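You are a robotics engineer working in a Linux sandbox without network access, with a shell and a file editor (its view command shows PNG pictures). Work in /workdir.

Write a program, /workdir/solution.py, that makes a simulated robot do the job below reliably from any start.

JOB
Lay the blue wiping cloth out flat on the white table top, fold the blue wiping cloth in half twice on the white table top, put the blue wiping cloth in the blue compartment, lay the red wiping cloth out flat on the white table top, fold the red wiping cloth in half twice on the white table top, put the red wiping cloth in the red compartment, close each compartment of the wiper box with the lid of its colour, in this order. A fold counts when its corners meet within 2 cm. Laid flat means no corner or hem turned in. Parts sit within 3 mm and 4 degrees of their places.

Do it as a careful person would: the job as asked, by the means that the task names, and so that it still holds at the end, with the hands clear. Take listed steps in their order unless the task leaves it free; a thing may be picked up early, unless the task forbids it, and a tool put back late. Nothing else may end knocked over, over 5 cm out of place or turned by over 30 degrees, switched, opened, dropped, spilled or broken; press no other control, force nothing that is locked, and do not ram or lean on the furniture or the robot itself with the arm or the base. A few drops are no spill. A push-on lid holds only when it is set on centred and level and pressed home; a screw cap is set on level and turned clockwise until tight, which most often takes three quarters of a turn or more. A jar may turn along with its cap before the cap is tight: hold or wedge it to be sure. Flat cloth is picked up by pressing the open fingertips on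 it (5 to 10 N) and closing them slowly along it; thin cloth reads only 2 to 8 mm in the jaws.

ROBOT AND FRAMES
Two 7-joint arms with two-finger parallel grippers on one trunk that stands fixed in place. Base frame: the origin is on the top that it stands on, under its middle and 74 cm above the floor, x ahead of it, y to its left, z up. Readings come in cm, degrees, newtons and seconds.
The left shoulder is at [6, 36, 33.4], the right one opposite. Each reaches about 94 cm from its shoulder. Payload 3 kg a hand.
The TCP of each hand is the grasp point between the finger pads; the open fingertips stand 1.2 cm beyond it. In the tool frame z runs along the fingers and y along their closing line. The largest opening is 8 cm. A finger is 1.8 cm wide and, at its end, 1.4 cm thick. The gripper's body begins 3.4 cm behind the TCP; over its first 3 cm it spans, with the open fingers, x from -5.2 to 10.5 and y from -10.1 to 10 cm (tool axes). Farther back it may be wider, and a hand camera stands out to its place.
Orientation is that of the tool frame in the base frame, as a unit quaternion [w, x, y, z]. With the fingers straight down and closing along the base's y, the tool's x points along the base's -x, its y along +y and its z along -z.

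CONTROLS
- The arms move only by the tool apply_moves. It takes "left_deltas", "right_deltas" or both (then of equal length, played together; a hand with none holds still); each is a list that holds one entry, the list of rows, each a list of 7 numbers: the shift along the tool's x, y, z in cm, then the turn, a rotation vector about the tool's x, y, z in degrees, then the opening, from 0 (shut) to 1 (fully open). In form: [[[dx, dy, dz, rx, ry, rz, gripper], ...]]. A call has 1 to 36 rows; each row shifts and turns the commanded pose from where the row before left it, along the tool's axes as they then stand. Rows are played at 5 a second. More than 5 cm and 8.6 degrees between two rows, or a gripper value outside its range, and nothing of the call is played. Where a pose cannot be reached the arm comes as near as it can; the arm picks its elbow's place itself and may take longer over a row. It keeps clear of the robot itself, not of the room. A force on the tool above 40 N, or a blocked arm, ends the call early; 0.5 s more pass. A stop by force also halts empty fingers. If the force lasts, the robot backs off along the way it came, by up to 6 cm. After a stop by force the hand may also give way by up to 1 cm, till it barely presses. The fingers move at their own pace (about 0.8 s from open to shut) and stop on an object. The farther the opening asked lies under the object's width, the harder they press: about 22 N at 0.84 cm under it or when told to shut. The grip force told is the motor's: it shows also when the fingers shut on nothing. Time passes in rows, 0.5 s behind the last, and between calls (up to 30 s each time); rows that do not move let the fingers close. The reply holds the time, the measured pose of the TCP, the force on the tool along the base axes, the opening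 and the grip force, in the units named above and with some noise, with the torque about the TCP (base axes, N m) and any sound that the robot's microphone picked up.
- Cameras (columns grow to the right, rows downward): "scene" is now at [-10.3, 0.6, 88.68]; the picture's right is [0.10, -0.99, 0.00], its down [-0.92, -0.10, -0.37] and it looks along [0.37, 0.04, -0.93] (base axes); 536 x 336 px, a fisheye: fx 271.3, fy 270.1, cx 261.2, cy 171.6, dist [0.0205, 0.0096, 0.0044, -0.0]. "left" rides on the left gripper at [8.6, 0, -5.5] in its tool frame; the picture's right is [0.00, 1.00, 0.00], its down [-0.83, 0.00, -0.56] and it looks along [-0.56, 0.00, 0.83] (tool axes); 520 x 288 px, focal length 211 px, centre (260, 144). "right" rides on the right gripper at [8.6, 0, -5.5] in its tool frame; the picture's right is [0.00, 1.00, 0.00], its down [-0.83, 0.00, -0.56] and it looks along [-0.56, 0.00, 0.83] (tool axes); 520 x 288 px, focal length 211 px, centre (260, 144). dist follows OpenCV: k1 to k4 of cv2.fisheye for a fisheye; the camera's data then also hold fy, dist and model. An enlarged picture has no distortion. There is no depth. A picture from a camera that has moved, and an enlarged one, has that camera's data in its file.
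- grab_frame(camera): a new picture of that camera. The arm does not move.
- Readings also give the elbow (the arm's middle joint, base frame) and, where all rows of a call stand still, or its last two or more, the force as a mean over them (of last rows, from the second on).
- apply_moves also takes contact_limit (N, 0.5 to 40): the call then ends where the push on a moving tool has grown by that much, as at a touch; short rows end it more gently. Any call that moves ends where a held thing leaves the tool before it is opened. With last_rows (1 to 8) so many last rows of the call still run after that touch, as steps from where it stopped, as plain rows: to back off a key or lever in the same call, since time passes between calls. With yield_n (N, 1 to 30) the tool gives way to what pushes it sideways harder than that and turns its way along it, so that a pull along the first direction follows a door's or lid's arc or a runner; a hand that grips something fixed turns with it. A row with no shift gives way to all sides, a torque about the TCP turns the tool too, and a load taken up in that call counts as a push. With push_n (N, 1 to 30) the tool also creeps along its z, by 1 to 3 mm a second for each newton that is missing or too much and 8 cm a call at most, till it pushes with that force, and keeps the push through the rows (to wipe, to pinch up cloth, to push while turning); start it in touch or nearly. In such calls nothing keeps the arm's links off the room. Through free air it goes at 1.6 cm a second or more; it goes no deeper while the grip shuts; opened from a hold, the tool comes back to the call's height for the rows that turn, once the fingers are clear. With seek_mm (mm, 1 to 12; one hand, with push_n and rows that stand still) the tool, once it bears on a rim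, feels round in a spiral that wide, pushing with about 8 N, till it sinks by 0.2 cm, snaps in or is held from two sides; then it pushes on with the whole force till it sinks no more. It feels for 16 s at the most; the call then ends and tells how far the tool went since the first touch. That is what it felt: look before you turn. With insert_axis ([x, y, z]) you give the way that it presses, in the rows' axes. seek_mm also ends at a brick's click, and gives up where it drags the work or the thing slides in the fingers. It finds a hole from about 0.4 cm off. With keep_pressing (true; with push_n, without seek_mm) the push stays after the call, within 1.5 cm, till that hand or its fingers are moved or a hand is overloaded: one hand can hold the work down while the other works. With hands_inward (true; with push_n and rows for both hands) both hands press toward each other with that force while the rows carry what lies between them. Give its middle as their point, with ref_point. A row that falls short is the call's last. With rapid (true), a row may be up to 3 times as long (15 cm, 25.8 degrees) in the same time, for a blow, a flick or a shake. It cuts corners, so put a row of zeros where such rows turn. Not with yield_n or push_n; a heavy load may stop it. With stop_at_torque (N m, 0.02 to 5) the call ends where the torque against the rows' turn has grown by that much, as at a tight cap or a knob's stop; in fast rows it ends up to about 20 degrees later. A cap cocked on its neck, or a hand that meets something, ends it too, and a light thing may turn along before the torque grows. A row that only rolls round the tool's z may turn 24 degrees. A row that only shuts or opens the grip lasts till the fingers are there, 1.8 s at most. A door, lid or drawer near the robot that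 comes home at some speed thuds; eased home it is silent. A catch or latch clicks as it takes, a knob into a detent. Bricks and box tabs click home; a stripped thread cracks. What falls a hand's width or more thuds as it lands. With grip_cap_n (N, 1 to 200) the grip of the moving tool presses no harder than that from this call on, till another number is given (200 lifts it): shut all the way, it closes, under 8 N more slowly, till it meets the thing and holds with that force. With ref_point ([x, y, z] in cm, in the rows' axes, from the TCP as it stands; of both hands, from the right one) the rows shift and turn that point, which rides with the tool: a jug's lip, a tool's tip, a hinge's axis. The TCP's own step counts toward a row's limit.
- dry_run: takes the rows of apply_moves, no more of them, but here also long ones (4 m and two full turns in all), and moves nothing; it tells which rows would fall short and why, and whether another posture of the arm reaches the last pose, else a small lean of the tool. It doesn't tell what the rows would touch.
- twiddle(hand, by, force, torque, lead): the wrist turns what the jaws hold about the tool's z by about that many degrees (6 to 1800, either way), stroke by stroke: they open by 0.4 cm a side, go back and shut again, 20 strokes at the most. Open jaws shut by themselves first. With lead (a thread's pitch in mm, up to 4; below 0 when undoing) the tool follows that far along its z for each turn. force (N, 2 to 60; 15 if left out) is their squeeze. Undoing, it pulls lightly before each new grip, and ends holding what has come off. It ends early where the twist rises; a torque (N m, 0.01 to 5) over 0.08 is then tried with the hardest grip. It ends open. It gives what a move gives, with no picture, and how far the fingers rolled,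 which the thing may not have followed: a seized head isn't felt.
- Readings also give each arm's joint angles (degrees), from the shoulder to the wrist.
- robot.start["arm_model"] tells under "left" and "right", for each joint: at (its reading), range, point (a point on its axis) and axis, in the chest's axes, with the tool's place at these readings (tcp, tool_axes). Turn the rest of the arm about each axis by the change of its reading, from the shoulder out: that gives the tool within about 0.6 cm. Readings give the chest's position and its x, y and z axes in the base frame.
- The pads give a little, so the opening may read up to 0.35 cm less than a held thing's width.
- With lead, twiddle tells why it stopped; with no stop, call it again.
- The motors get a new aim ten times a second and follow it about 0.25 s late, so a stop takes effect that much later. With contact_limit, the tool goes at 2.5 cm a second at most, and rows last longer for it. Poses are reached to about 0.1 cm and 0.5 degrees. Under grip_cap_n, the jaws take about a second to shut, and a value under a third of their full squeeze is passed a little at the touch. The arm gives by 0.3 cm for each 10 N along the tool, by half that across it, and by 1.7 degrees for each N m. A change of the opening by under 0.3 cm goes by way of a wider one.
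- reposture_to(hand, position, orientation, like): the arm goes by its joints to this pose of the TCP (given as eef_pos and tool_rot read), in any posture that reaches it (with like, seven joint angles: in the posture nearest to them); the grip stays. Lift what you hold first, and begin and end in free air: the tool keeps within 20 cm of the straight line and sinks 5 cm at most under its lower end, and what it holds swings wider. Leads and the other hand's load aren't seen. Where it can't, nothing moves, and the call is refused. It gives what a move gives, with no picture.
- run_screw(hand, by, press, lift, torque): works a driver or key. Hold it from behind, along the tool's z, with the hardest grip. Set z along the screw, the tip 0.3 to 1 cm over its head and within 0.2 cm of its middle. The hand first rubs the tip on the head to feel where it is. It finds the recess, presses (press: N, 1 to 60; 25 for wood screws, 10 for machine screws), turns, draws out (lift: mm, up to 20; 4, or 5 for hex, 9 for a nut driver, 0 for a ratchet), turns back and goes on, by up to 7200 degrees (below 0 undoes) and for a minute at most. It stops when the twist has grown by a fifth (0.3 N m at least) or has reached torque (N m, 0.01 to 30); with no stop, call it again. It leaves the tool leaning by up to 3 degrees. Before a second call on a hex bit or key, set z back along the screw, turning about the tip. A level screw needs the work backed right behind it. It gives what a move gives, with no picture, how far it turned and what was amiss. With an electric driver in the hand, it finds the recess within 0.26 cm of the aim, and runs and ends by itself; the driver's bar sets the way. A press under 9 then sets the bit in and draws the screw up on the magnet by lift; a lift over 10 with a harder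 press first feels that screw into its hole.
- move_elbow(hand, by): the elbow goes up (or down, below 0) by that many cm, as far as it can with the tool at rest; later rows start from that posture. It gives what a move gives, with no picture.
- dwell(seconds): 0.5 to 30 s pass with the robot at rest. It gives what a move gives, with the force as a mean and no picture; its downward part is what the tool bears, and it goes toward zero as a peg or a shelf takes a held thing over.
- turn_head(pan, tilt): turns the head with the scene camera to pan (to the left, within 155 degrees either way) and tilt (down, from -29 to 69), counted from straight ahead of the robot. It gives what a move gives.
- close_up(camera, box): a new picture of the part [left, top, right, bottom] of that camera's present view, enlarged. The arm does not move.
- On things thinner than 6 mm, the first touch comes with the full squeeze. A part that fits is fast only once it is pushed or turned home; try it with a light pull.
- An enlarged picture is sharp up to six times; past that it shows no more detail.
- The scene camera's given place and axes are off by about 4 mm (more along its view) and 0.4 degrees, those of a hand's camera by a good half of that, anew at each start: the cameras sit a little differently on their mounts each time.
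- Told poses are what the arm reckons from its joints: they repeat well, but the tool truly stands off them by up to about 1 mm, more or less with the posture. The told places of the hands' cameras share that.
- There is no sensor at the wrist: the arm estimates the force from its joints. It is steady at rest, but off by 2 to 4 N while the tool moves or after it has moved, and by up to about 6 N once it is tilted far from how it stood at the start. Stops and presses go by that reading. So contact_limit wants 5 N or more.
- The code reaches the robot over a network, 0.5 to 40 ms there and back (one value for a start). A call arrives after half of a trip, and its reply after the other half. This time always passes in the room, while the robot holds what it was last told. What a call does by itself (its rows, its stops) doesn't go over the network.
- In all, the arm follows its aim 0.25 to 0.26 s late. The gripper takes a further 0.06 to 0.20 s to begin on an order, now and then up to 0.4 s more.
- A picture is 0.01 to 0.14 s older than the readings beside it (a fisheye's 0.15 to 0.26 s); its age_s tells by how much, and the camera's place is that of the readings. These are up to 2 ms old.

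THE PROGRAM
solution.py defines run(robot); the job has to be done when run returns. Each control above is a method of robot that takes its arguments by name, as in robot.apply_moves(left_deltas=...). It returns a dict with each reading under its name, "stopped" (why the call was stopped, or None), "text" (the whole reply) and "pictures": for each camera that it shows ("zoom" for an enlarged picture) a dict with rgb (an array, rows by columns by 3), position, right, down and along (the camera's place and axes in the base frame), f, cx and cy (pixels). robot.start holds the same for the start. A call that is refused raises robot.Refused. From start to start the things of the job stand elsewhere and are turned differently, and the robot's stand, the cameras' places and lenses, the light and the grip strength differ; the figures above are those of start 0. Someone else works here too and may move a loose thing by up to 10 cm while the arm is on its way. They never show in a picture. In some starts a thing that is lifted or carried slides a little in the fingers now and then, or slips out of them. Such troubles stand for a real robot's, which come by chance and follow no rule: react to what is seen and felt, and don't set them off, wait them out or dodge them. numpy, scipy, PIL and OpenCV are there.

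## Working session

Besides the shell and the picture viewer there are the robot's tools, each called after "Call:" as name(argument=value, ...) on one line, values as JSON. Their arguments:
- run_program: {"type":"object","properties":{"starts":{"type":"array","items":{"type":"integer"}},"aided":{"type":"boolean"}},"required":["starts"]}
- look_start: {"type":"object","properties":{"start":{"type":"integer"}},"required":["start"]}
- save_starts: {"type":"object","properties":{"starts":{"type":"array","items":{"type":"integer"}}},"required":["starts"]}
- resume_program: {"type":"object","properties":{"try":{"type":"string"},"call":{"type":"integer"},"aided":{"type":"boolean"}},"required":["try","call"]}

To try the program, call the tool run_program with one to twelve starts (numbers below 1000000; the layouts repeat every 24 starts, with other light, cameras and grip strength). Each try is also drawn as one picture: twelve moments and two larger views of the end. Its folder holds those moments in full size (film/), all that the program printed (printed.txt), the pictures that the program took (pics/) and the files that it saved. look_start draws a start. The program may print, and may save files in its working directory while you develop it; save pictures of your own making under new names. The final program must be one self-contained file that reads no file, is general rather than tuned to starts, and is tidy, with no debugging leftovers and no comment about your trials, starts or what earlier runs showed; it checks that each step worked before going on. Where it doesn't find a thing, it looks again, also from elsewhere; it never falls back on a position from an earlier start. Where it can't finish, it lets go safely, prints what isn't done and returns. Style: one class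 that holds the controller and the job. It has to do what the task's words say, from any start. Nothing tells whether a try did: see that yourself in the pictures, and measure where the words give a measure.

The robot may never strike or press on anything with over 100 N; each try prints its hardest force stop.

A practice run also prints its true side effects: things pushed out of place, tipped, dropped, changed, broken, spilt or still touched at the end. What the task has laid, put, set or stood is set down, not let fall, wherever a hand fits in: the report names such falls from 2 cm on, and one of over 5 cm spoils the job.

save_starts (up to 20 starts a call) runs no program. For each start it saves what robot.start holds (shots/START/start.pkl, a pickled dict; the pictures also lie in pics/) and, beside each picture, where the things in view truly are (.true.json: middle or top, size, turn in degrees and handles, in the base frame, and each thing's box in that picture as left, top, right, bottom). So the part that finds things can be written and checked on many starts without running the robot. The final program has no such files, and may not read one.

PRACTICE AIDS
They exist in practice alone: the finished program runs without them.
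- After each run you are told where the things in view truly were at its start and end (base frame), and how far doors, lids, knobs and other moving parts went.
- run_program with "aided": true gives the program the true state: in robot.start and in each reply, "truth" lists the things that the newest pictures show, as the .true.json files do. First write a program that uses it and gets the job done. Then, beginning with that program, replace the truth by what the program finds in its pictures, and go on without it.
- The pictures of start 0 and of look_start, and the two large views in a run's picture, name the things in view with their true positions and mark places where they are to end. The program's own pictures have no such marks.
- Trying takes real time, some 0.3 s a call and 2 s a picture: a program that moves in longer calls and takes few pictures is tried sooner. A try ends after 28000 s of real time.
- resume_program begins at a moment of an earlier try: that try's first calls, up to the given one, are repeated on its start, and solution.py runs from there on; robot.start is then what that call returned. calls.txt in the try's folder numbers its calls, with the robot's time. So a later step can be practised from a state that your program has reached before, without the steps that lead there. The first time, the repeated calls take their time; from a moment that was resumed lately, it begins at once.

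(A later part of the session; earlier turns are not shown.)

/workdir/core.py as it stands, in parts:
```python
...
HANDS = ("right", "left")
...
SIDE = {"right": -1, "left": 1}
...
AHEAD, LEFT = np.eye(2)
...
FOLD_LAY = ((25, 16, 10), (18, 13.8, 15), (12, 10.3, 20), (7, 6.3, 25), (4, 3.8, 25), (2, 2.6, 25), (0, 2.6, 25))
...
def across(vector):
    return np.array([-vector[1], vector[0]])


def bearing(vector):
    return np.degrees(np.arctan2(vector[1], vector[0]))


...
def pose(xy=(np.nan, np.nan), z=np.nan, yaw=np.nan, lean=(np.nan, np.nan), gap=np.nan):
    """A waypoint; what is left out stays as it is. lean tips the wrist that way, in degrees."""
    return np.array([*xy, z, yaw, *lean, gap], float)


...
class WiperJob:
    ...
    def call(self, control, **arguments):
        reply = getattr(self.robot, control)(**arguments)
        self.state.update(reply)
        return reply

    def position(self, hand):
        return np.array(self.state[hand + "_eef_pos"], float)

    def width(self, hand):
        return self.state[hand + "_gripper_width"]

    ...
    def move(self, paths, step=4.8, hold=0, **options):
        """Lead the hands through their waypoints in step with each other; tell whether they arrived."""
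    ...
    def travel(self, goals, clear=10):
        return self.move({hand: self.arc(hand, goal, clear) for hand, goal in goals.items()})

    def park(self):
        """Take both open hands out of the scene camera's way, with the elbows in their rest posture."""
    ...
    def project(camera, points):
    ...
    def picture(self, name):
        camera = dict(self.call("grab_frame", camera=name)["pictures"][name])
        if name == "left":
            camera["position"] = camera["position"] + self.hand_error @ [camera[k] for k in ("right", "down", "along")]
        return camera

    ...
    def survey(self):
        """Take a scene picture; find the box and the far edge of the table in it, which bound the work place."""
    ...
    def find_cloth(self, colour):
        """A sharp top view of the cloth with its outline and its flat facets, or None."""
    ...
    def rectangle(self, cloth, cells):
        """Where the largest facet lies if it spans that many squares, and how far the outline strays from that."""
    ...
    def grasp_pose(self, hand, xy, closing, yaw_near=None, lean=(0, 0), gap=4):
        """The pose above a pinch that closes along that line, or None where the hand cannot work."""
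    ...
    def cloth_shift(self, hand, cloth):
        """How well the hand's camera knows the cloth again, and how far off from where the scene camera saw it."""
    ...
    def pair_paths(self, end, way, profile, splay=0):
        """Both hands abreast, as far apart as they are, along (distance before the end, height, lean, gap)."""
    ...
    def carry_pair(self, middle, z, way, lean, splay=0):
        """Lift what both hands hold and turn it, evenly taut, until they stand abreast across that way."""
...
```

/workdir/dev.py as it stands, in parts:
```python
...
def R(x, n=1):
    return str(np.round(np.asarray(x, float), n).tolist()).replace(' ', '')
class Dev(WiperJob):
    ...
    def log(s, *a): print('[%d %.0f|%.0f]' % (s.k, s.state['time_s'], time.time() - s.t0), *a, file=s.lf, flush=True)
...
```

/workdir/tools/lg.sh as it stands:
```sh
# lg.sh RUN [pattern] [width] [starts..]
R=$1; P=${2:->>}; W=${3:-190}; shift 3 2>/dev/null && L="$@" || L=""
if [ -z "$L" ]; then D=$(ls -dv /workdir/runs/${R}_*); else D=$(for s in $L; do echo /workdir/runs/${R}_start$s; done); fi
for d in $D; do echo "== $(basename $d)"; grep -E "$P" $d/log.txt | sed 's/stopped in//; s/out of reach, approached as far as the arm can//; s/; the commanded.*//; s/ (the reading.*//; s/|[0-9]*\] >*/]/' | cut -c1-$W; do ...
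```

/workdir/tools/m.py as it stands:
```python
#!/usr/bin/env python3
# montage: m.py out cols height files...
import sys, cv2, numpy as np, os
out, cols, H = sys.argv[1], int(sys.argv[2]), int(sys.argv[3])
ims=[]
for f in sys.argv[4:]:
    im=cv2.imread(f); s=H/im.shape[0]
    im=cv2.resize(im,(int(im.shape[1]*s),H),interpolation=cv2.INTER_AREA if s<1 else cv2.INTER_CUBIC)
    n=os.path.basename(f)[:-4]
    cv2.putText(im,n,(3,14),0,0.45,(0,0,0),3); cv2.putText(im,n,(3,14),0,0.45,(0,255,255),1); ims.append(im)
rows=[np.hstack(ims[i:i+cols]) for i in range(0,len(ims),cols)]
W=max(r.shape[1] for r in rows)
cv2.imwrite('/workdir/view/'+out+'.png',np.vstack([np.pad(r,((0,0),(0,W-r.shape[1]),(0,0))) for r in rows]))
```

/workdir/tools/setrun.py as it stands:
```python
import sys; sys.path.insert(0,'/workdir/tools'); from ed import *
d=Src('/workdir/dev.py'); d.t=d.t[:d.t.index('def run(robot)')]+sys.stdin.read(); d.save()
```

View /workdir/view/b.png

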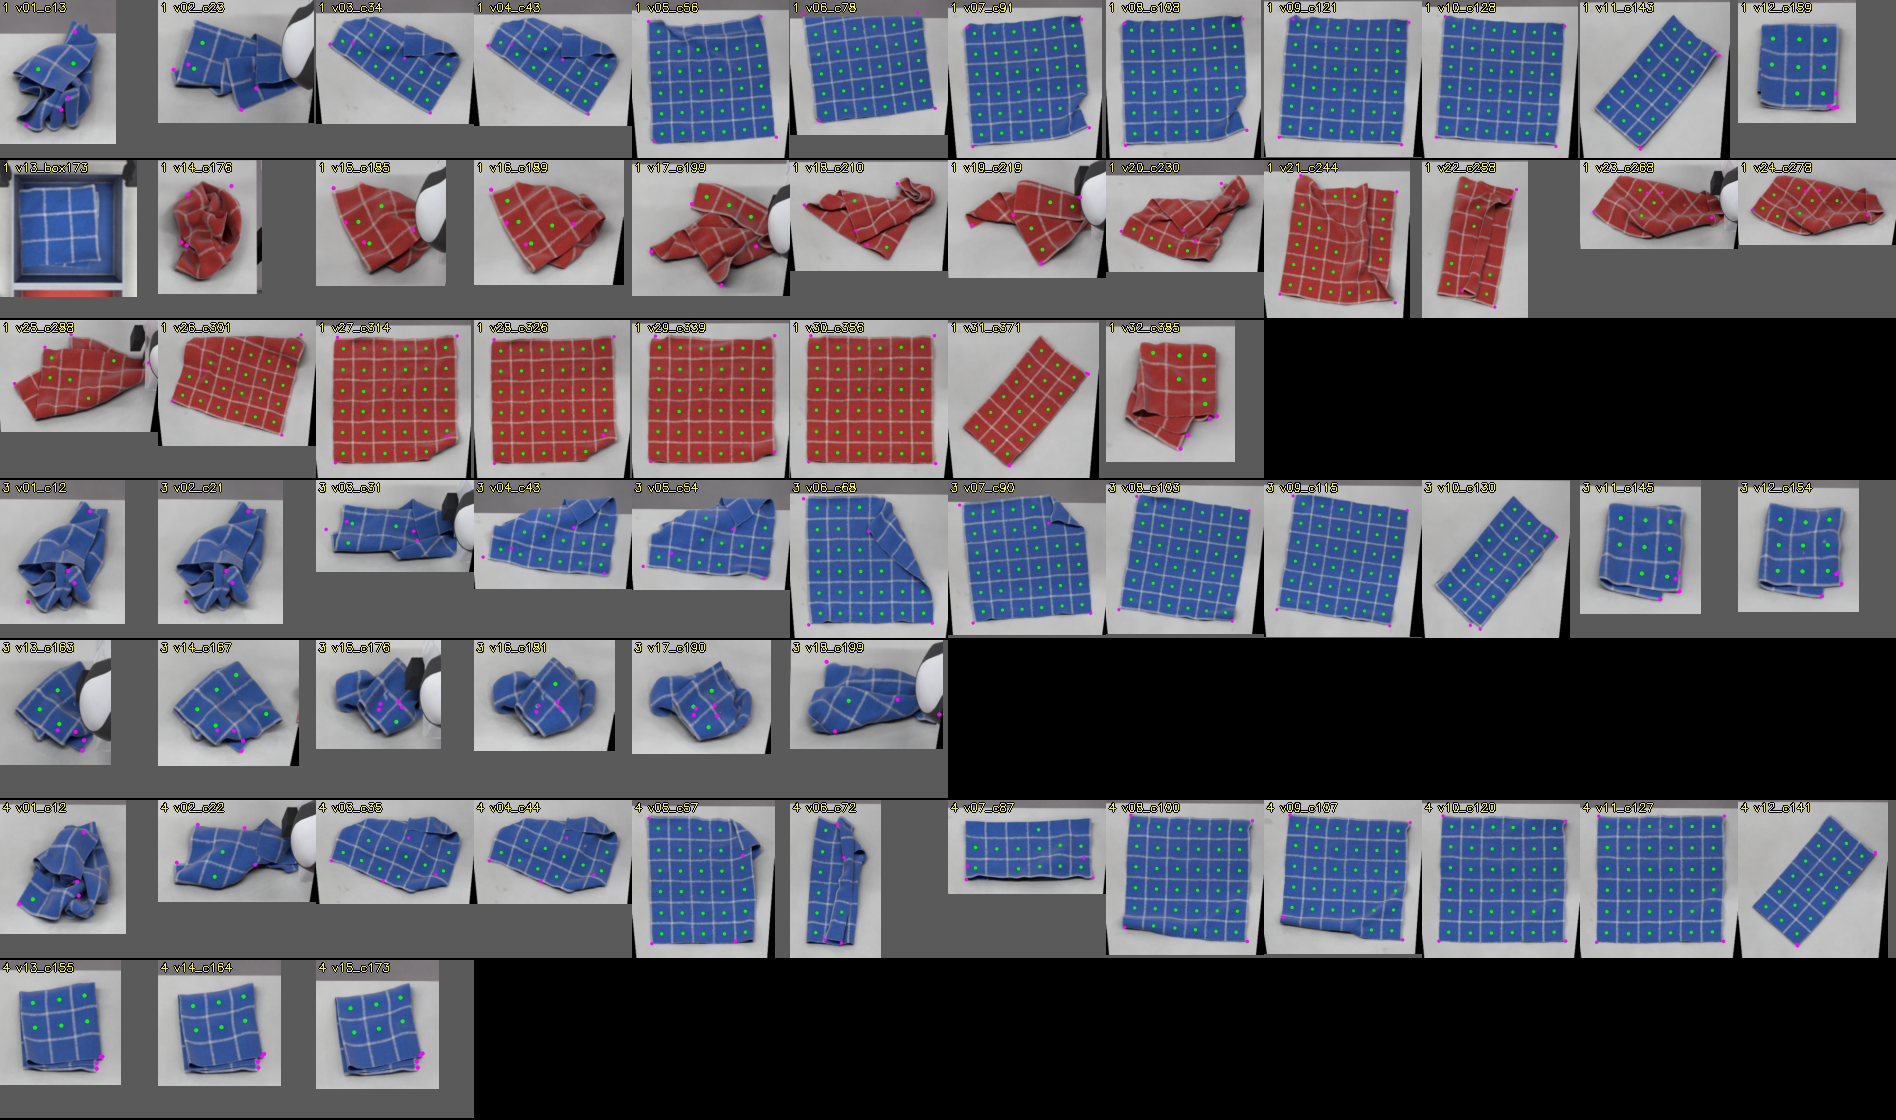

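View /workdir/view/a.png

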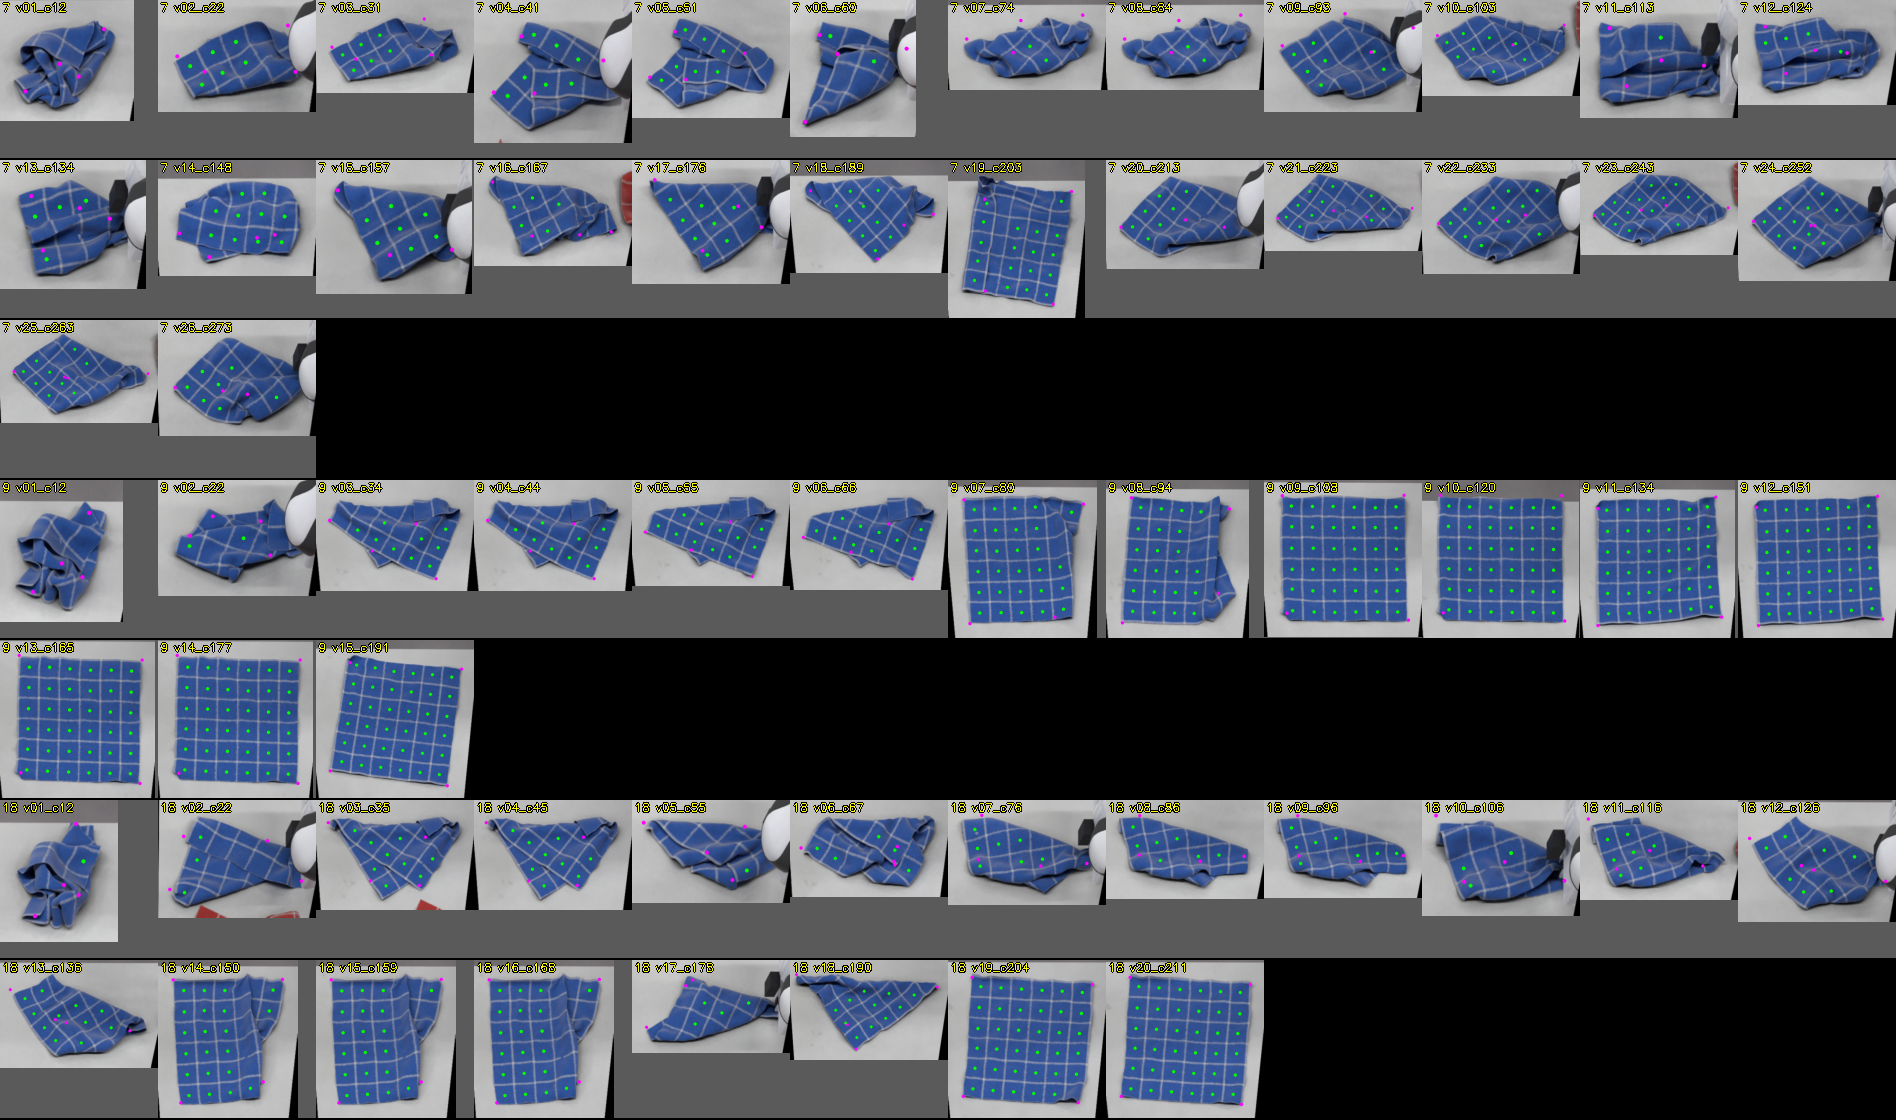

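```bash
cd /workdir && bash tools/lg.sh 030 '>>' 125 1 3 4 | sed 's/\[\[.*//' | grep -v seat
```

```text
== 030_start1
[9 19] calib [-0.01,0.07,-0.66]
[13 24] see v01 area 189 [1, 1] open 0.24 top 5.7 pair 12.6 all 20.3 
[19 34] pinch True r [58,-19,165] w0.29
[23 44] see v02 area 220 [2] open 0.29 top 3.4 pair 5.2 all 16.2 
[28 58] pinch True l [48,-6,-70] w0.28
[34 71] see v03 area 376 [11] (6, 3) lack 6.3 exc 1.4 open 0.44 top 3.1 pair 14.4 all 29.0 
[38 79] pinch True r [23,-19,47] w0.31
[43 88] see v04 area 375 [11] (6, 3) lack 6.4 exc 1.4 open 0.44 top 3.1 pair 14.4 all 29.0 
[50 95] pinch True r [41,-3,56] w0.21 l [52,13,-124] w0.26
[56 109] see v05 area 780 [31] (6, 6) lack 2.2 exc 0.3 open 0.94 top 1.8 pair 29.0 all 41.1 
[56 109] stroke
[78 166] see v06 area 695 [30] open 0.87 top 1.1 pair 27.1 all 40.4 
[85 174] pinch True r [40,-11,97] w0.23 l [37,8,-83] w0.19
[91 188] see v07 area 796 [33] (6, 6) lack 2.8 exc 0.0 open 0.96 top 1.7 pair 28.7 all 40.7 
[91 188] stroke
[108 232] see v08 area 795 [33] (6, 6) lack 2.9 exc -0.1 open 0.95 top 1.7 pair 28.8 all 40.8 
[115 240] pinch True r [52,-18,92] w0.18 l [51,2,-88] w0.23
[121 255] see v09 area 816 [36] (6, 6) lack 1.7 exc 0.1 open 0.98 top 1.3 pair 29.3 all 41.2 
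[121 255] stroke
[128 270] see v10 area 827 [36] (6, 6) lack 0.9 exc 0.1 open 1.00 top 1.2 pair 29.1 all 41.3 
[128 270] layers 1
[135 282] pinch True r [43,-12,86] w0.28 l [45,14,-94] w0.28
[143 299] see v11 area 409 [18] (6, 3) lack 0.9 exc 0.2 open 0.51 top 2.0 pair 2.8 all 29.3 
[143 299] layers 2
[143 299] fold2 gap 6
[151 310] pinch True r [38,-4,50] w1.04 l [46,5,-130] w0.33
[159 332] see v12 area 210 [8] (3, 3) lack 0.7 exc 0.4 open 0.28 top 2.4 pair 2.8 all 3.0 
[159 332] layers 4
[168 346] pinch True l [56,-2,-92] w0.33
[173 361] inbox True open 0.27 top 2.8 pair 1.7 all 2.6 
[176 364] see v14 area 168 [] open 0.20 top 7.1 pair 8.3 all 14.3 
[181 378] pinch True r [43,-42,-57] w0.32
[185 391] see v15 area 186 [3] open 0.28 top 5.8 pair 9.6 all 17.1 
[189 395] see v16 area 227 [4] open 0.28 top 4.9 pair 9.9 all 17.0 
[195 407] pinch True r [51,-12,70] w0.24
[199 416] see v17 area 237 [3] open 0.34 top 4.1 pair 12.2 all 20.7 
[204 426] pinch True l [45,-5,-72] w0.24
[210 439] see v18 area 267 [1, 1] open 0.33 top 4.1 pair 14.7 all 22.4 
[215 448] pinch True r [52,-8,102] w0.51
[219 457] see v19 area 212 [2, 2] open 0.29 top 4.7 pair 14.3 all 23.1 
[224 466] pinch True l [46,-6,-80] w0.24
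[230 479] see v20 area 325 [4] open 0.40 top 4.1 pair 15.3 all 27.2 
[238 489] pinch True r [41,-1,68] w0.18 l [46,11,-112] w0.24
[244 503] see v21 area 662 [14, 4, 2] open 0.81 top 3.3 pair 27.8 all 38.1 
[251 511] pinch True r [55,14,172] w0.19 l [37,17,-8] w0.21
[252 513] STOP  row 2 (left hand): the arm was blocked (arm near the robot's body); the command
[258 525] see v22 area 385 [2, 2, 2, 1] open 0.49 top 2.9 pair 9.0 all 29.2 
[264 534] pinch True r [31,-2,30] w0.15
[268 544] see v23 area 336 [3] open 0.41 top 3.2 pair 14.6 all 30.2 
[274 559] pinch False l [46,1,-83] w0.00
[278 565] see v24 area 339 [3, 3, 1] open 0.41 top 3.2 pair 14.9 all 30.2 
[284 573] pinch True r [45,-22,75] w0.18
[288 583] see v25 area 351 [3, 1, 1] open 0.47 top 4.4 pair 19.9 all 32.3 
[294 596] pinch True l [39,-1,-105] w0.21
[301 611] see v26 area 579 [22] open 0.69 top 3.3 pair 25.9 all 36.7 
[308 619] pinch True r [33,-6,74] w0.24 l [38,12,-106] w0.25
[314 632] see v27 area 792 [35] (6, 6) lack 4.1 exc 0.0 open 0.94 top 1.7 pair 28.0 all 41.2 
[314 632] stroke
[326 663] see v28 area 800 [35] (6, 6) lack 4.2 exc -0.0 open 0.96 top 1.7 pair 28.4 all 41.2 
[333 670] pinch True r [52,-16,91] w0.24 l [51,4,-89] w0.24
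[339 684] see v29 area 806 [35] (6, 6) lack 2.3 exc 0.0 open 0.96 top 1.9 pair 28.9 all 41.0 
[339 684] stroke
[356 727] see v30 area 825 [36] (6, 6) lack 1.1 exc 0.1 open 0.98 top 1.2 pair 29.4 all 41.4 
[356 727] layers 1
[363 740] pinch True r [41,-16,90] w0.24 l [41,10,-90] w0.28
[371 758] see v31 area 418 [18] (6, 3) lack 1.0 exc 0.3 open 0.51 top 1.4 pair 0.4 all 29.4 
[371 758] layers 2
[371 758] fold2 gap 6
[378 772] pinch True r [38,-4,49] w1.02 l [46,5,-131] w0.37
[385 788] see v32 area 244 [6] (3, 3) lack 1.6 exc 3.9 open 0.31 top 3.3 pair 3.5 all 9.3 
[390 797] pinch False r [53,-5,132] w0.00
== 030_start3
[9 19] calib [0.11,0.04,-0.1]
[12 21] see v01 area 201 [] open 0.25 top 5.6 pair 12.1 all 21.0 
[16 29] pinch True r [22,-16,51] w0.24
[21 39] see v02 area 201 [] open 0.25 top 5.6 pair 12.1 all 21.0 
[27 47] pinch True r [55,-20,133] w0.18
[31 57] see v03 area 254 [2, 1] open 0.33 top 5.1 pair 4.9 all 20.4 
[36 71] pinch True l [45,-9,-50] w0.24
[43 86] see v04 area 400 [13] (6, 3) lack 6.5 exc 3.2 open 0.49 top 3.2 pair 13.2 all 29.0 
[50 94] pinch False r [48,-12,81] w0.24 l [51,7,-99] w0.00
[54 100] see v05 area 419 [10] (6, 3) lack 5.5 exc 3.9 open 0.51 top 2.9 pair 13.7 all 28.7 
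[62 108] pinch True r [47,-5,83] w0.21 l [49,8,-97] w0.21
[68 122] see v06 area 701 [24] (6, 6) lack 10.1 exc 0.3 open 0.84 top 2.1 pair 25.9 all 41.6 
[68 122] stroke
[90 178] see v07 area 795 [32] (6, 6) lack 6.0 exc 0.2 open 0.95 top 1.8 pair 28.9 all 41.6 
[97 186] pinch True r [35,-16,95] w0.18 l [34,4,-85] w0.24
[103 199] see v08 area 814 [36] (6, 6) lack 1.4 exc 0.0 open 0.98 top 1.5 pair 28.8 all 41.5 
[103 199] stroke
[115 230] see v09 area 821 [36] (6, 6) lack 1.1 exc -0.0 open 0.99 top 1.2 pair 29.1 all 41.5 
[115 230] layers 1
[122 242] pinch True r [41,-15,81] w0.27 l [45,11,-99] w0.30
[130 259] see v10 area 401 [18] (6, 3) lack 1.2 exc 0.9 open 0.50 top 2.5 pair 2.8 all 30.1 
[130 259] layers 2
[130 259] fold2 gap 6
[138 272] pinch True r [38,-7,50] w0.33 l [46,2,-130] w0.39
[145 289] see v11 area 229 [8] (3, 3) lack 0.9 exc 2.3 open 0.29 top 2.5 pair 3.8 all 6.2 
[150 301] pinch False r [53,-8,132] w0.00
[154 305] see v12 area 219 [9] (3, 3) lack 1.1 exc 2.2 open 0.29 top 2.2 pair 4.4 all 5.3 
[159 312] pinch True r [53,-8,135] w0.21
[163 322] see v13 area 125 [2, 1] open 0.22 top 4.1 pair 3.4 all 6.1 
[167 326] see v14 area 190 [4, 1] open 0.24 top 3.1 pair 3.2 all 6.0 
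[172 338] pinch True r [46,-30,75] w0.24
[176 348] see v15 area 138 [1] open 0.20 top 4.9 pair 1.3 all 4.5 
[181 352] see v16 area 174 [2] open 0.21 top 4.8 pair 1.4 all 4.7 
[186 364] pinch False r [47,-28,120] w0.00
[190 372] see v17 area 170 [3] open 0.22 top 3.8 pair 2.1 all 4.5 
[195 385] pinch True r [46,-25,-20] w0.24
[199 396] see v18 area 198 [1] open 0.31 top 3.9 pair 13.3 all 23.5 
[204 411] pinch True l [45,-11,-42] w0.21
== 030_start4
[9 20] calib [0.13,0.11,-0.1]
[12 22] see v01 area 208 [1] open 0.26 top 5.4 pair 11.8 all 18.3 
[18 36] pinch True r [53,-19,148] w0.28
[22 46] see v02 area 211 [2] open 0.30 top 3.4 pair 8.9 all 16.4 
[28 56] pinch True l [44,-8,-75] w0.20
[35 71] see v03 area 392 [10] (6, 3) lack 5.7 exc 3.3 open 0.47 top 3.2 pair 13.3 all 25.3 
[39 82] pinch True r [23,-14,52] w0.42
[44 91] see v04 area 391 [10] (6, 3) lack 5.7 exc 3.3 open 0.47 top 3.2 pair 13.3 all 25.3 
[51 98] pinch True r [40,-2,68] w0.19 l [46,11,-112] w0.23
[57 112] see v05 area 686 [28] open 0.83 top 2.4 pair 23.6 all 35.2 
[64 123] pinch True r [54,14,182] w0.23 l [34,13,2] w0.23
[65 124] ! left hand : row 3 (row 3: the arm would meet the robot's body; short by 1.1 cm and 2.0 degrees)
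[72 138] see v06 area 321 [6, 1] open 0.39 top 3.2 pair 8.3 all 28.5 
[80 148] pinch True r [53,2,175] w0.22 l [33,4,-5] w0.22
[87 166] see v07 area 362 [12] (6, 3) lack 1.9 exc 0.5 open 0.45 top 1.9 pair 5.0 all 29.1 
[94 173] pinch True r [46,-12,91] w0.19 l [46,8,-89] w0.19
[100 187] see v08 area 799 [35] (6, 6) lack 2.5 exc 0.1 open 0.96 top 2.1 pair 28.8 all 41.0 
[100 187] stroke
[107 202] see v09 area 773 [32] (6, 6) lack 3.3 exc 0.2 open 0.93 top 1.8 pair 28.3 all 40.4 
[114 210] pinch True r [50,-5,87] w0.23 l [51,14,-93] w0.23
[120 224] see v10 area 823 [36] (6, 6) lack 1.2 exc 0.2 open 0.98 top 1.5 pair 29.3 all 40.9 
[120 224] stroke
[127 235] see v11 area 831 [36] (6, 6) lack 1.0 exc 0.2 open 0.99 top 1.0 pair 29.3 all 41.7 
[127 235] layers 1
[134 247] pinch True r [45,-16,90] w0.29 l [45,10,-90] w0.29
[141 263] see v12 area 419 [18] (6, 3) lack 0.6 exc 0.3 open 0.52 top 0.9 pair 0.5 all 29.8 
[141 263] layers 2
[141 263] fold2 gap 6
[148 273] pinch True r [38,-6,50] w0.86 l [46,3,-130] w0.34
[155 291] see v13 area 216 [6] open 0.27 top 2.7 pair 1.1 all 2.6 
[160 299] pinch False r [54,-7,143] w0.00
[164 305] see v14 area 211 [6] open 0.27 top 2.7 pair 1.1 all 2.8 
[169 316] pinch False r [55,-6,145] w0.00
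[173 321] see v15 area 210 [6] open 0.27 top 2.7 pair 1.3 all 2.8 
[178 330] pinch False r [56,-5,148] w0.00
```

```bash
cd /workdir && bash tools/lg.sh 030 'pinch|STOP|REF|!|6, 6|stroke' 125 7 9 18 | sed 's/\[\[.*//' | grep -v seat
```

```text
== 030_start7
[18 35] pinch True r [52,-24,117] w0.30
[27 58] pinch False l [43,-6,-105] w0.00
[37 74] pinch True r [42,-6,75] w0.15
[47 93] pinch False l [41,-7,-88] w0.00
[56 108] pinch True r [44,-25,100] w0.46
[66 128] pinch True l [38,-12,-43] w0.23
[78 160] pinch True r [25,-13,51] w0.34
[89 178] pinch True r [52,-11,120] w0.27
[99 201] pinch False l [45,-5,-102] w0.00
[109 221] pinch True r [46,-28,140] w0.23
[119 242] pinch False l [49,-8,-140] w0.00
[130 263] pinch True r [46,-24,82] w0.27
[135 278] ! left hand : row 21 (row 21: the arm would meet the other arm; short by 1.0 cm and 1.0 degrees)
[140 284] pinch True l [40,-13,-37] w0.23
[153 310] pinch True r [51,-7,70] w0.42
[163 330] pinch False l [52,-9,-135] w0.00
[172 347] pinch True r [46,-29,65] w0.23
[182 367] pinch True l [49,-5,-127] w0.15
[197 390] pinch True r [43,0,42] w0.23 l [53,10,-138] w0.23
[209 413] pinch True r [36,-10,32] w0.15
[219 438] pinch False l [44,0,-85] w0.00
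[229 453] pinch True r [44,-26,105] w0.19
[239 477] pinch False l [44,-2,-90] w0.00
[248 491] pinch True r [44,-28,92] w0.23
[258 510] pinch False l [46,-2,-92] w0.00
[269 526] pinch True r [45,-27,85] w0.23
[279 546] pinch False l [45,-3,-90] w0.00
== 030_start9
[18 30] pinch True r [55,-30,135] w0.34
[28 51] pinch True l [44,-8,-80] w0.23
[38 72] pinch True r [21,-16,52] w0.42
[51 90] pinch False r [40,-6,64] w0.23 l [48,10,-116] w0.00
[62 103] pinch False r [39,-5,67] w0.23 l [46,12,-113] w0.00
[74 116] pinch True r [40,-0,69] w0.23 l [44,12,-111] w0.23
[88 138] pinch True r [32,-8,93] w0.19 l [31,8,-87] w0.23
[101 160] pinch True r [55,8,176] w0.23 l [35,9,-4] w0.23
[108 178] see v09 area 806 [36] (6, 6) lack 1.7 exc 0.0 open 0.96 top 1.5 pair 28.3 all 41.1 
[108 178] stroke
[120 206] see v10 area 804 [36] (6, 6) lack 1.7 exc 0.0 open 0.96 top 1.5 pair 28.3 all 41.1 
[128 215] pinch True r [34,-17,90] w0.19 l [35,3,-90] w0.23
[134 229] see v11 area 787 [36] (6, 6) lack 1.7 exc 0.0 open 0.94 top 1.7 pair 28.4 all 41.3 
[134 229] stroke
[151 271] see v12 area 809 [36] (6, 6) lack 1.2 exc -0.0 open 0.98 top 1.4 pair 29.1 all 41.6 
[159 281] pinch True r [28,-16,92] w0.19 l [27,4,-88] w0.19
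[165 296] see v13 area 812 [36] (6, 6) lack 1.4 exc -0.0 open 0.98 top 0.8 pair 29.1 all 41.7 
[165 296] stroke
[177 323] see v14 area 812 [36] (6, 6) lack 1.3 exc -0.0 open 0.98 top 0.8 pair 29.1 all 41.7 
[185 333] pinch True r [29,-12,88] w0.15 l [29,8,-92] w0.19
[191 346] see v15 area 806 [36] (6, 6) lack 1.8 exc -0.1 open 0.98 top 1.6 pair 29.3 all 41.5 
[191 346] stroke
== 030_start18
[18 37] pinch True r [54,-26,152] w0.30
[28 59] pinch True l [38,-10,-63] w0.20
[39 84] pinch True r [26,-21,37] w0.48
[51 103] pinch True r [49,-15,102] w0.22
[61 127] pinch True l [47,-12,-115] w0.19
[72 149] pinch True r [49,-17,122] w0.18
[81 168] pinch False l [49,-8,-128] w0.00
[92 188] pinch False r [43,-28,53] w0.00
[102 198] pinch True r [42,-27,110] w0.36
[111 222] pinch False l [51,-13,-125] w0.00
[122 238] pinch True r [44,-33,90] w0.23
[132 259] pinch False l [49,-8,-105] w0.00
[144 276] pinch True r [38,-13,35] w0.25 l [48,-6,-145] w0.23
[155 298] pinch False r [54,-12,132] w0.00
[164 309] pinch False r [54,-12,130] w0.00
[174 322] pinch True r [54,-12,130] w0.18
[183 341] pinch True l [39,-7,-88] w0.34
[198 366] pinch True r [48,-21,126] w0.19 l [38,-7,-54] w0.24
[204 380] see v19 area 806 [35] (6, 6) lack 2.0 exc 0.0 open 0.97 top 2.2 pair 28.5 all 40.8 
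[204 380] stroke
[211 399] see v20 area 816 [36] (6, 6) lack 1.0 exc 0.0 open 0.97 top 1.6 pair 28.7 all 40.8 
```

```bash
cd /workdir && cat tools/exp_pad.py | head -40; bash tools/lg.sh 030 '^\[(23[3-9]|240) ' 170 7;  bash tools/lg.sh 030 '^\[(14[2-9]|15[0-2]) ' 170 4
```

```text
def run(robot):
    s = Dev(robot); s.park(); s.survey(); s.scene_shift = np.array([0.0, 0.0]); c = s.find_cloth('blue'); pad = s.rectangle(c, (3, 3)); h = 'left'
    way = max([*pad.axes, *-pad.axes], key=lambda a: a[0])
    P = PARAMS
    g = s.grasp_pose(h, pad.middle + (P['inner'] + P['gap'] / 2) * way, way, -90, gap=P['gap'])
    s.travel({h: g}); m = pad.middle + s.cloth_shift(h, c)
    s.travel({'right': pose(m + 5 * way - 20 * across(way), 6.5, 90, (0, -30), 8)})
    def look():
        cam = s.picture('right'); u = s.project(cam, np.r_[m + 3 * way - 3 * across(way), 2.5])
        z = s.call('close_up', camera='right', box=[int(u[0] - 110), int(u[1] - 50), int(u[0] + 90), int(u[1] + 45)])['pictures']['zoom']
        s.n += 1; cv2.imwrite('z%02d.png' % s.n, z['rgb'][:, :, ::-1]); s.log('>>', s.width(h), s.tru('blue'))
    L = P['lean']; low = lambda gap: 1.2 * np.cos(np.radians(L)) + (gap / 2 + 1.0) * np.sin(np.radians(abs(L))) + P['dz']
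    s.move({h: [pose(m + (P['inner'] + P['gap'] / 2) * way, 6, lean=L * way)]}); look()
    s.move({h: [pose(z=low(P['gap']) + 0.5)]}, step=1.5); s.move({h: [pose(z=low(P['gap']))]}, step=0.3); look()
    for gap in (P['gap'] / 2, 0):
        s.move({h: [pose(m + (P['inner'] + gap / 2) * way, low(gap), gap=gap)]}, step=0.3); look()
    s.move({h: [pose(z=5)]}, step=1); look()
    s.move({h: [pose(z=9)]}, step=1); look()
== 030_start7
[233 463] see v22 area 388 [9, 1, 1] open 0.52 top 3.8 pair 16.4 all 36.9 [[44.5,-9.8,0.3],[46.6,-33.0,1.1],[45.6,-16.7,0.1],[43.6,3.8,0.1]]
[234 467]app l [43.93,-1.86,9.86] F [1.0,2.0,0.0] w 3.65 q [20,23,23,130,-17,30,-33]
[235 468]app l [43.97,-1.86,1.84] F [1.0,1.0,0.0] w 3.65 q [26,34,16,127,-24,22,-28]
[236 470]app l [43.98,-1.87,1.38] F [2.0,1.0,2.0] w 3.65 q [26,35,16,126,-24,22,-28]
[237 470]app l [44.01,-1.89,1.35] F [-1.0,2.0,7.0] w 3.65 q [26,35,16,126,-25,22,-28]
[238 476]app l [43.98,-1.9,1.35] F [1.0,-0.0,7.0] w 0.04 q [26,35,16,126,-25,22,-28]
[239 477]app l [44.01,-1.88,2.84] F [-1.0,0.0,-1.0] w 0.0 q [25,33,17,127,-24,23,-28]
[239 477] pinch False l [44,-2,-90] w0.00
[240 479]app r [45.51,-27.49,10.14] F [-0.0,1.0,-2.0] w 6.0 q [-7,5,18,155,-4,20,-75]
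[240 479]app l [43.92,-1.88,10.0] F [1.0,-1.0,1.0] w 5.97 q [20,22,24,130,-17,31,-33]
== 030_start4
[142 268]app r [37.83,-6.24,9.8] F [0.0,-1.0,-2.0] w 5.99 q [29,10,12,158,-9,-2,-1]
[142 268]app l [46.09,3.44,9.56] F [-0.0,0.0,0.0] w 5.99 q [6,22,30,133,8,29,-103]
[143 268] shift right [-0.2,0.0] 0.99
[144 268] shift left [0.3,0.2] 0.99
[145 269]app r [37.7,-6.26,1.82] F [1.0,1.0,0.0] w 5.99 q [41,26,-0,154,-8,-15,-1]
[145 269]app l [45.92,3.48,1.61] F [1.0,-2.0,7.0] w 5.99 q [10,34,25,131,2,20,-102]
[146 270]app r [37.71,-6.26,1.59] F [-1.0,0.0,11.0] w 5.99 q [40,27,0,153,-9,-15,-1]
[146 270]app l [46.02,3.42,1.6] F [-2.0,-1.0,15.0] w 6.0 q [10,34,25,131,2,20,-101]
[147 272]app r [37.7,-6.14,1.62] F [2.0,2.0,5.0] w 0.96 q [41,27,-0,153,-8,-16,-1]
[147 272]app l [46.14,3.43,1.59] F [-1.0,-1.0,15.0] w 0.34 q [10,34,24,130,2,20,-101]
[148 273]app r [37.66,-6.29,2.87] F [1.0,2.0,-2.0] w 0.86 q [41,24,-0,154,-8,-14,-1]
[148 273]app l [45.86,3.47,2.59] F [0.0,-1.0,-2.0] w 0.34 q [9,33,26,131,2,21,-101]
[148 273] pinch True r [38,-6,50] w0.86 l [46,3,-130] w0.34
[149 277]app r [30.42,-9.42,16.79] F [1.0,1.0,0.0] w 0.85 q [-78,32,109,164,-25,30,-34]
[149 277]app l [30.6,2.8,16.55] F [2.0,1.0,-1.0] w 0.32 q [7,-8,45,154,43,33,-75]
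[150 281]app r [55.4,-9.45,2.88] F [-2.0,2.0,2.0] w 0.37 q [-24,57,49,108,-24,54,-55]
[150 281]app l [55.64,2.9,2.62] F [0.0,-1.0,-2.0] w 0.31 q [6,47,24,102,9,51,-71]
[151 283]app r [62.4,-9.49,2.62] F [-1.0,1.0,0.0] w 3.17 q [-18,52,40,111,-37,28,-48]
[151 283]app l [62.61,2.79,2.35] F [0.0,-0.0,-0.0] w 3.22 q [12,46,18,106,2,24,-68]
[152 288]app r [52.89,-44.12,17.09] F [0.0,0.0,1.0] w 3.97 q [-82,10,71,142,-17,36,-88]
[152 288]app l [46.98,62.04,17.0] F [1.0,-1.0,-1.0] w 3.95 q [-35,5,3,140,-1,35,-122]
```

```bash
cd /workdir && cat > tools/exp_f2.py <<'EOF'
def run(robot):
    P = PARAMS
    s = Dev(robot); s.park(); s.survey(); col = P.get('col', 'blue'); c = s.find_cloth(col); q = s.rectangle(c, (6, 3))
    crease = q.axes[1] * np.sign(q.axes[1][1]); L = across(crease)
    C = lambda: np.array(s.truth[col + ' wiping cloth']['own_corners'])
    c0 = C()
    def look(h):
        cam = s.picture(h); u = s.project(cam, s.position(h))
        z = s.call('close_up', camera=h, box=[int(u[0] - 110), int(u[1] - 100), int(u[0] + 110), 288])['pictures']['zoom']
        s.n += 1; cv2.imwrite('z%02d.png' % s.n, z['rgb'][:, :, ::-1])
    splay = 15
    g = {h: s.grasp_pose(h, q.middle + P['reach'][h == 'left'] * SIDE[h] * crease + P.get('off', 0) * L, L, bearing(crease) - 90 - 90 * SIDE[h], splay * SIDE[h] * crease, P['gap']) for h in HANDS}
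    s.travel(g); sh = np.mean([s.cloth_shift(h, c)[1] for h in HANDS], 0)
    s.move({h: [pose(g[h][:2] + sh, 5), pose(z=2.2)] for h in HANDS}, step=3)
    hs = {h: 1.5 for h in HANDS}
    for _ in range(8):
        s.move({h: [pose(z=z)] for h, z in hs.items()}, step=0.3)
        if all(0.15 < s.position(h)[2] - s.aim[h][2] < 0.35 for h in HANDS): break
        hs = {h: max(1.0, s.position(h)[2] - 0.25) for h in HANDS}
    for gaps in P['close']:
        s.move({h: [pose(gap=v) for v in gaps] for h in HANDS}); look('right'); s.picture('scene')
        s.log('>> closed', s.width('right'), s.width('left'), 'drawn', R((C() - c0)[:, :2] @ L), 'side', R((C() - c0)[:, :2] @ crease))
    s.move({h: [pose(z=3.5)] for h in HANDS}); look('right')
    end = np.array([s.table_end - 7, s.lane]); way = AHEAD
    s.carry_pair(end - 22 * way, 18, way, 10, splay); s.picture('scene'); s.log('>> hang', s.width('right'), s.width('left'), R(C()))
    lay = [(b, max(z, 3.0), l, 0) for b, z, l in FOLD_LAY[1:]]
    s.move(s.pair_paths(end, way, lay, splay), step=2); s.picture('scene'); s.log('>> laid', s.width('right'), s.width('left'), R(C()))
    s.move(s.pair_paths(end, way, [(-a, z + 0.4, l, 3.2) for a, z, l in ((0.5, 2.6, 25), (3, 2.4, 10), (7, 2.3, 0))], splay), step=1.5)
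    s.park(); s.find_cloth(col)
EOF
sed "s/PARAMS/dict(gap=6,reach=(6.2,6.2),close=[[5.5,5,4.5,4,3.5,3],[2.5,2,1.5,1,0.5,0]])/" tools/exp_f2.py | python3 tools/setrun.py
```

```text
(no output)
```

Call:
resume_program(try="030_start4", call=141, aided=true)

```text
start 4: the program crashed; ended at 266 s after 4 calls; force stops 1, the hardest at 40 N; side effects: none; picture: runs/031_start4/film.png
truly, at the start (base frame, cm): blue wiping cloth middle [47.4, -18.1, 1.9], its own corners [[46.9, -18.7, 0.1], [42.6, -7.7, 0.1], [44.3, -19.0, 5.0], [56.2, -20.0, 0.1]], 26% lying open; white table top top [19.5, 11.0, 0.0], turned 90.0 degrees; blue compartment top [48.3, 39.0, 0.4], turned 90.0 degrees; red wiping cloth middle [23.4, -16.2, 1.4], its own corners [[23.9, -26.2, 0.1], [26.6, -17.5, 0.1], [29.5, -3.4, 0.1], [12.9, -19.6, 0.1]], 32% lying open; red compartment top [28.7, 39.0, 0.4], turned 90.0 degrees; blue lid middle [15.4, 62.7, 1.8], turned 20.0 degrees; red lid middle [43.3, 73.7, 1.8], turned -37.0 degrees
truly, at the end (base frame, cm): blue wiping cloth middle [50.5, -10.6, 0.8], its own corners [[45.7, -18.8, 0.1], [48.7, -3.9, 0.1], [40.2, -17.9, 0.1], [54.5, -10.1, 1.8]], 34% lying open; white table top top [19.5, 11.0, 0.0], turned 90.0 degrees; blue compartment top [48.3, 39.0, 0.4], turned 90.0 degrees; red wiping cloth middle [48.1, -44.6, 2.4], its own corners [[44.0, -43.9, 0.1], [43.8, -38.5, 0.1], [56.6, -44.4, 0.1], [44.5, -47.1, 1.2]], 17% lying open; red compartment top [28.7, 39.0, 0.4], turned 90.0 degrees; blue lid middle [15.4, 62.7, 1.8], turned 20.0 degrees; red lid middle [43.3, 73.7, 1.8], turned -37.0 degrees; wiper box middle [38.5, 39.0, 2.5], turned 90.0 degrees
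Traceback (most recent call last):
  File "solution.py", line 922, in run
    crease = q.axes[1] * np.sign(q.axes[1][1]); L = across(crease)
             ^^^^^^
AttributeError: 'NoneType' object has no attribute 'axes'
```

```bash
cd /workdir; bash tools/lg.sh 031 '>>' 210; python3 tools/m.py a 4 330 runs/031_start4/z*.png runs/031_start4/v05*
```

```text
== 031_start4
[4 266] see v01 area 288 [2, 1] open 0.34 top 3.6 pair 8.7 all 16.4 [[45.7,-18.8,0.1],[48.7,-3.9,0.1],[40.2,-17.9,0.1],[54.5,-10.1,1.8]][ WARN:0@0.006] global loadsave.cpp:275 findDecoder imread_('runs/031_start4/z*.png'): can't open/read file: check file path/integrity
Traceback (most recent call last):
  File "/workdir/tools/m.py", line 7, in <module>
    im=cv2.imread(f); s=H/im.shape[0]
                          ^^^^^^^^
AttributeError: 'NoneType' object has no attribute 'shape'
```

View /workdir/view/a.png

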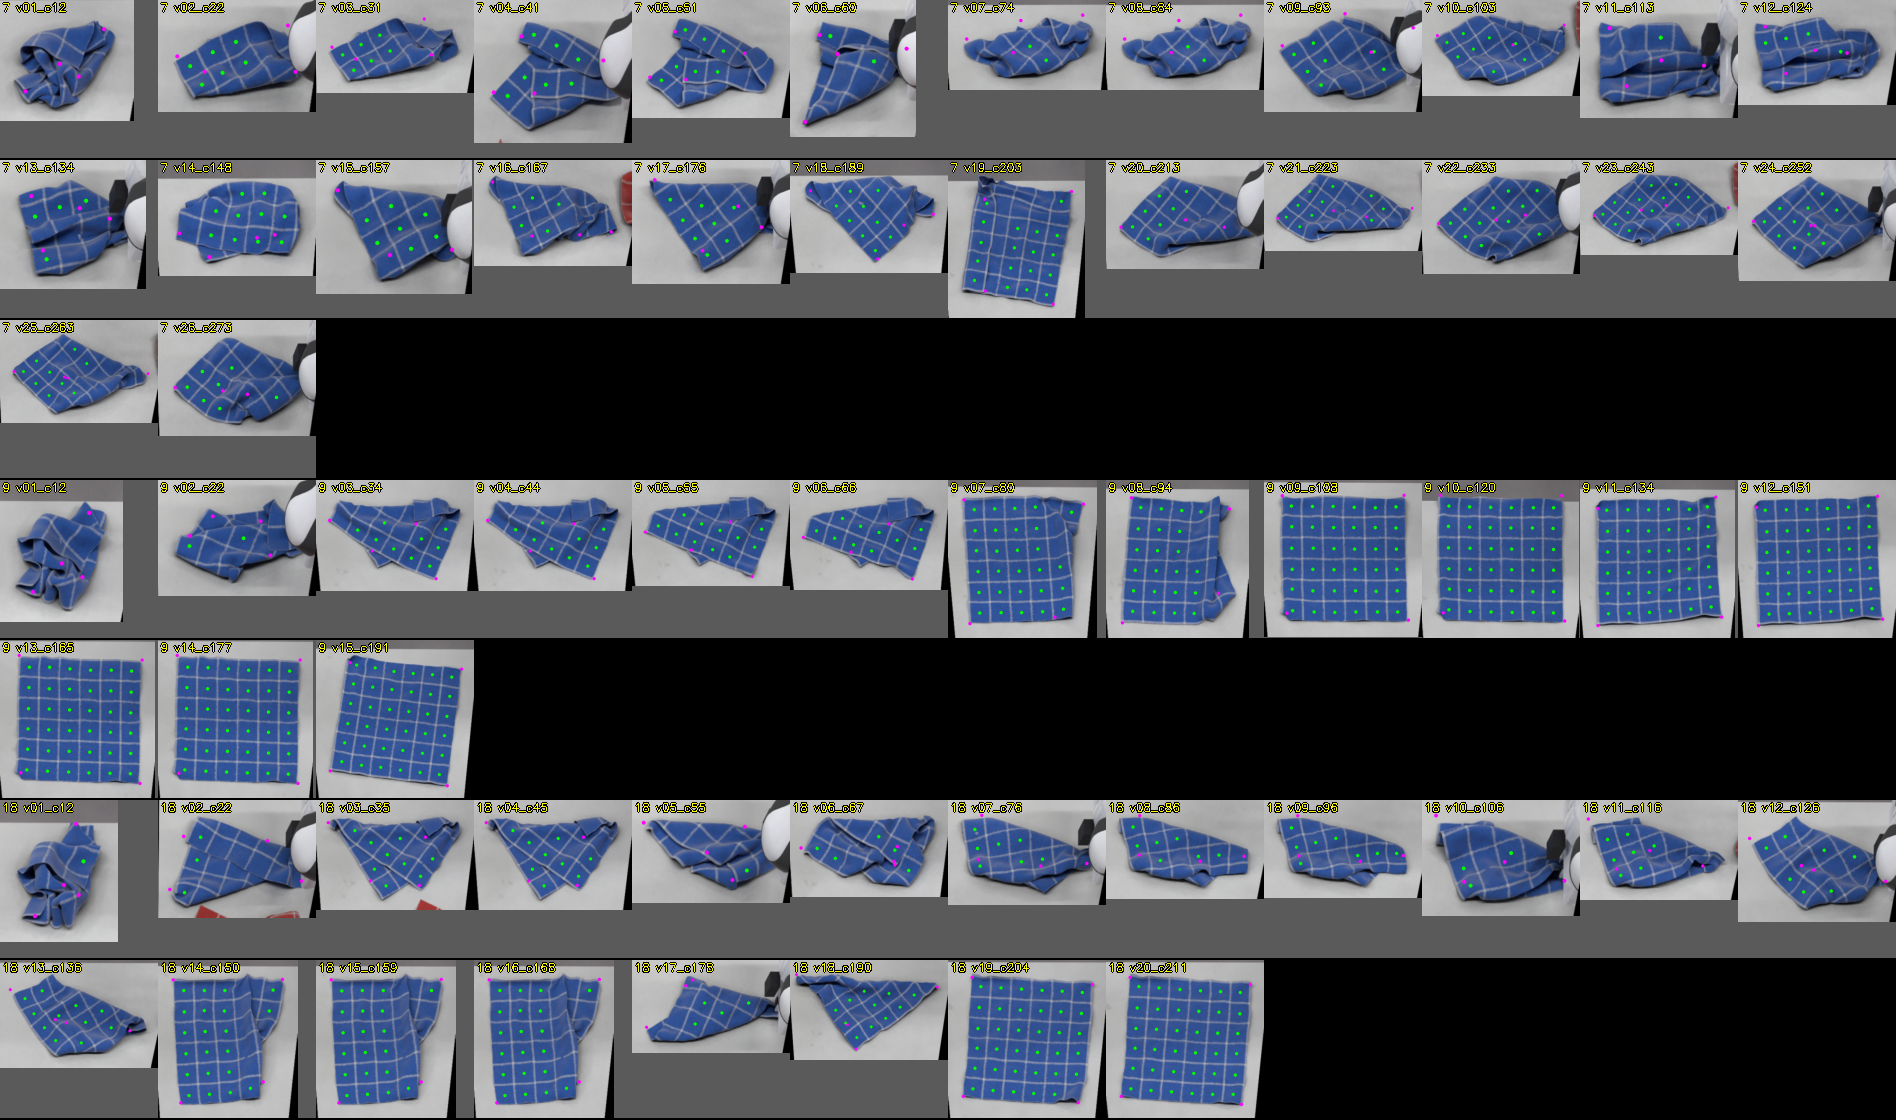

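Call:
resume_program(try="026_start7", call=70, aided=true)

```text
start 7: the program ran to its end; ended at 179 s after 30 calls; force stops 0; side effects: none; picture: runs/032_start7/film.png
truly, at the start (base frame, cm): blue wiping cloth middle [48.4, -18.8, 1.7], its own corners [[48.5, -18.3, 0.1], [43.3, -11.8, 2.5], [46.1, -21.9, 3.9], [55.1, -26.7, 0.1]], 23% lying open; white table top top [19.5, 11.0, 0.0], turned 90.0 degrees; blue compartment top [48.3, 39.0, 0.4], turned 90.0 degrees; red wiping cloth middle [25.3, -14.1, 1.6], its own corners [[24.2, -23.5, 0.1], [27.6, -15.6, 0.1], [33.2, -4.1, 1.4], [15.5, -16.0, 0.3]], 24% lying open; red compartment top [28.7, 39.0, 0.4], turned 90.0 degrees; blue lid middle [17.5, 63.5, 1.8], turned -13.0 degrees; red lid middle [49.3, 62.2, 1.8], turned 87.0 degrees
truly, at the end (base frame, cm): blue wiping cloth middle [48.9, -1.4, 0.5], its own corners [[41.8, -8.7, 0.1], [40.5, -6.5, 0.4], [42.6, -8.8, 0.6], [43.3, -9.5, 0.1]], 27% lying open; white table top top [19.5, 11.0, 0.0], turned 90.0 degrees; blue compartment top [48.3, 39.0, 0.4], turned 90.0 degrees; red wiping cloth middle [47.2, -43.4, 1.5], its own corners [[41.1, -48.9, 0.1], [42.1, -34.1, 0.3], [57.5, -45.9, 0.6], [40.7, -42.9, 0.3]], 25% lying open; red compartment top [28.7, 39.0, 0.4], turned 90.0 degrees; red lid middle [49.3, 62.2, 1.8], turned 87.0 degrees; wiper box middle [38.5, 39.0, 2.5], turned 90.0 degrees
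```

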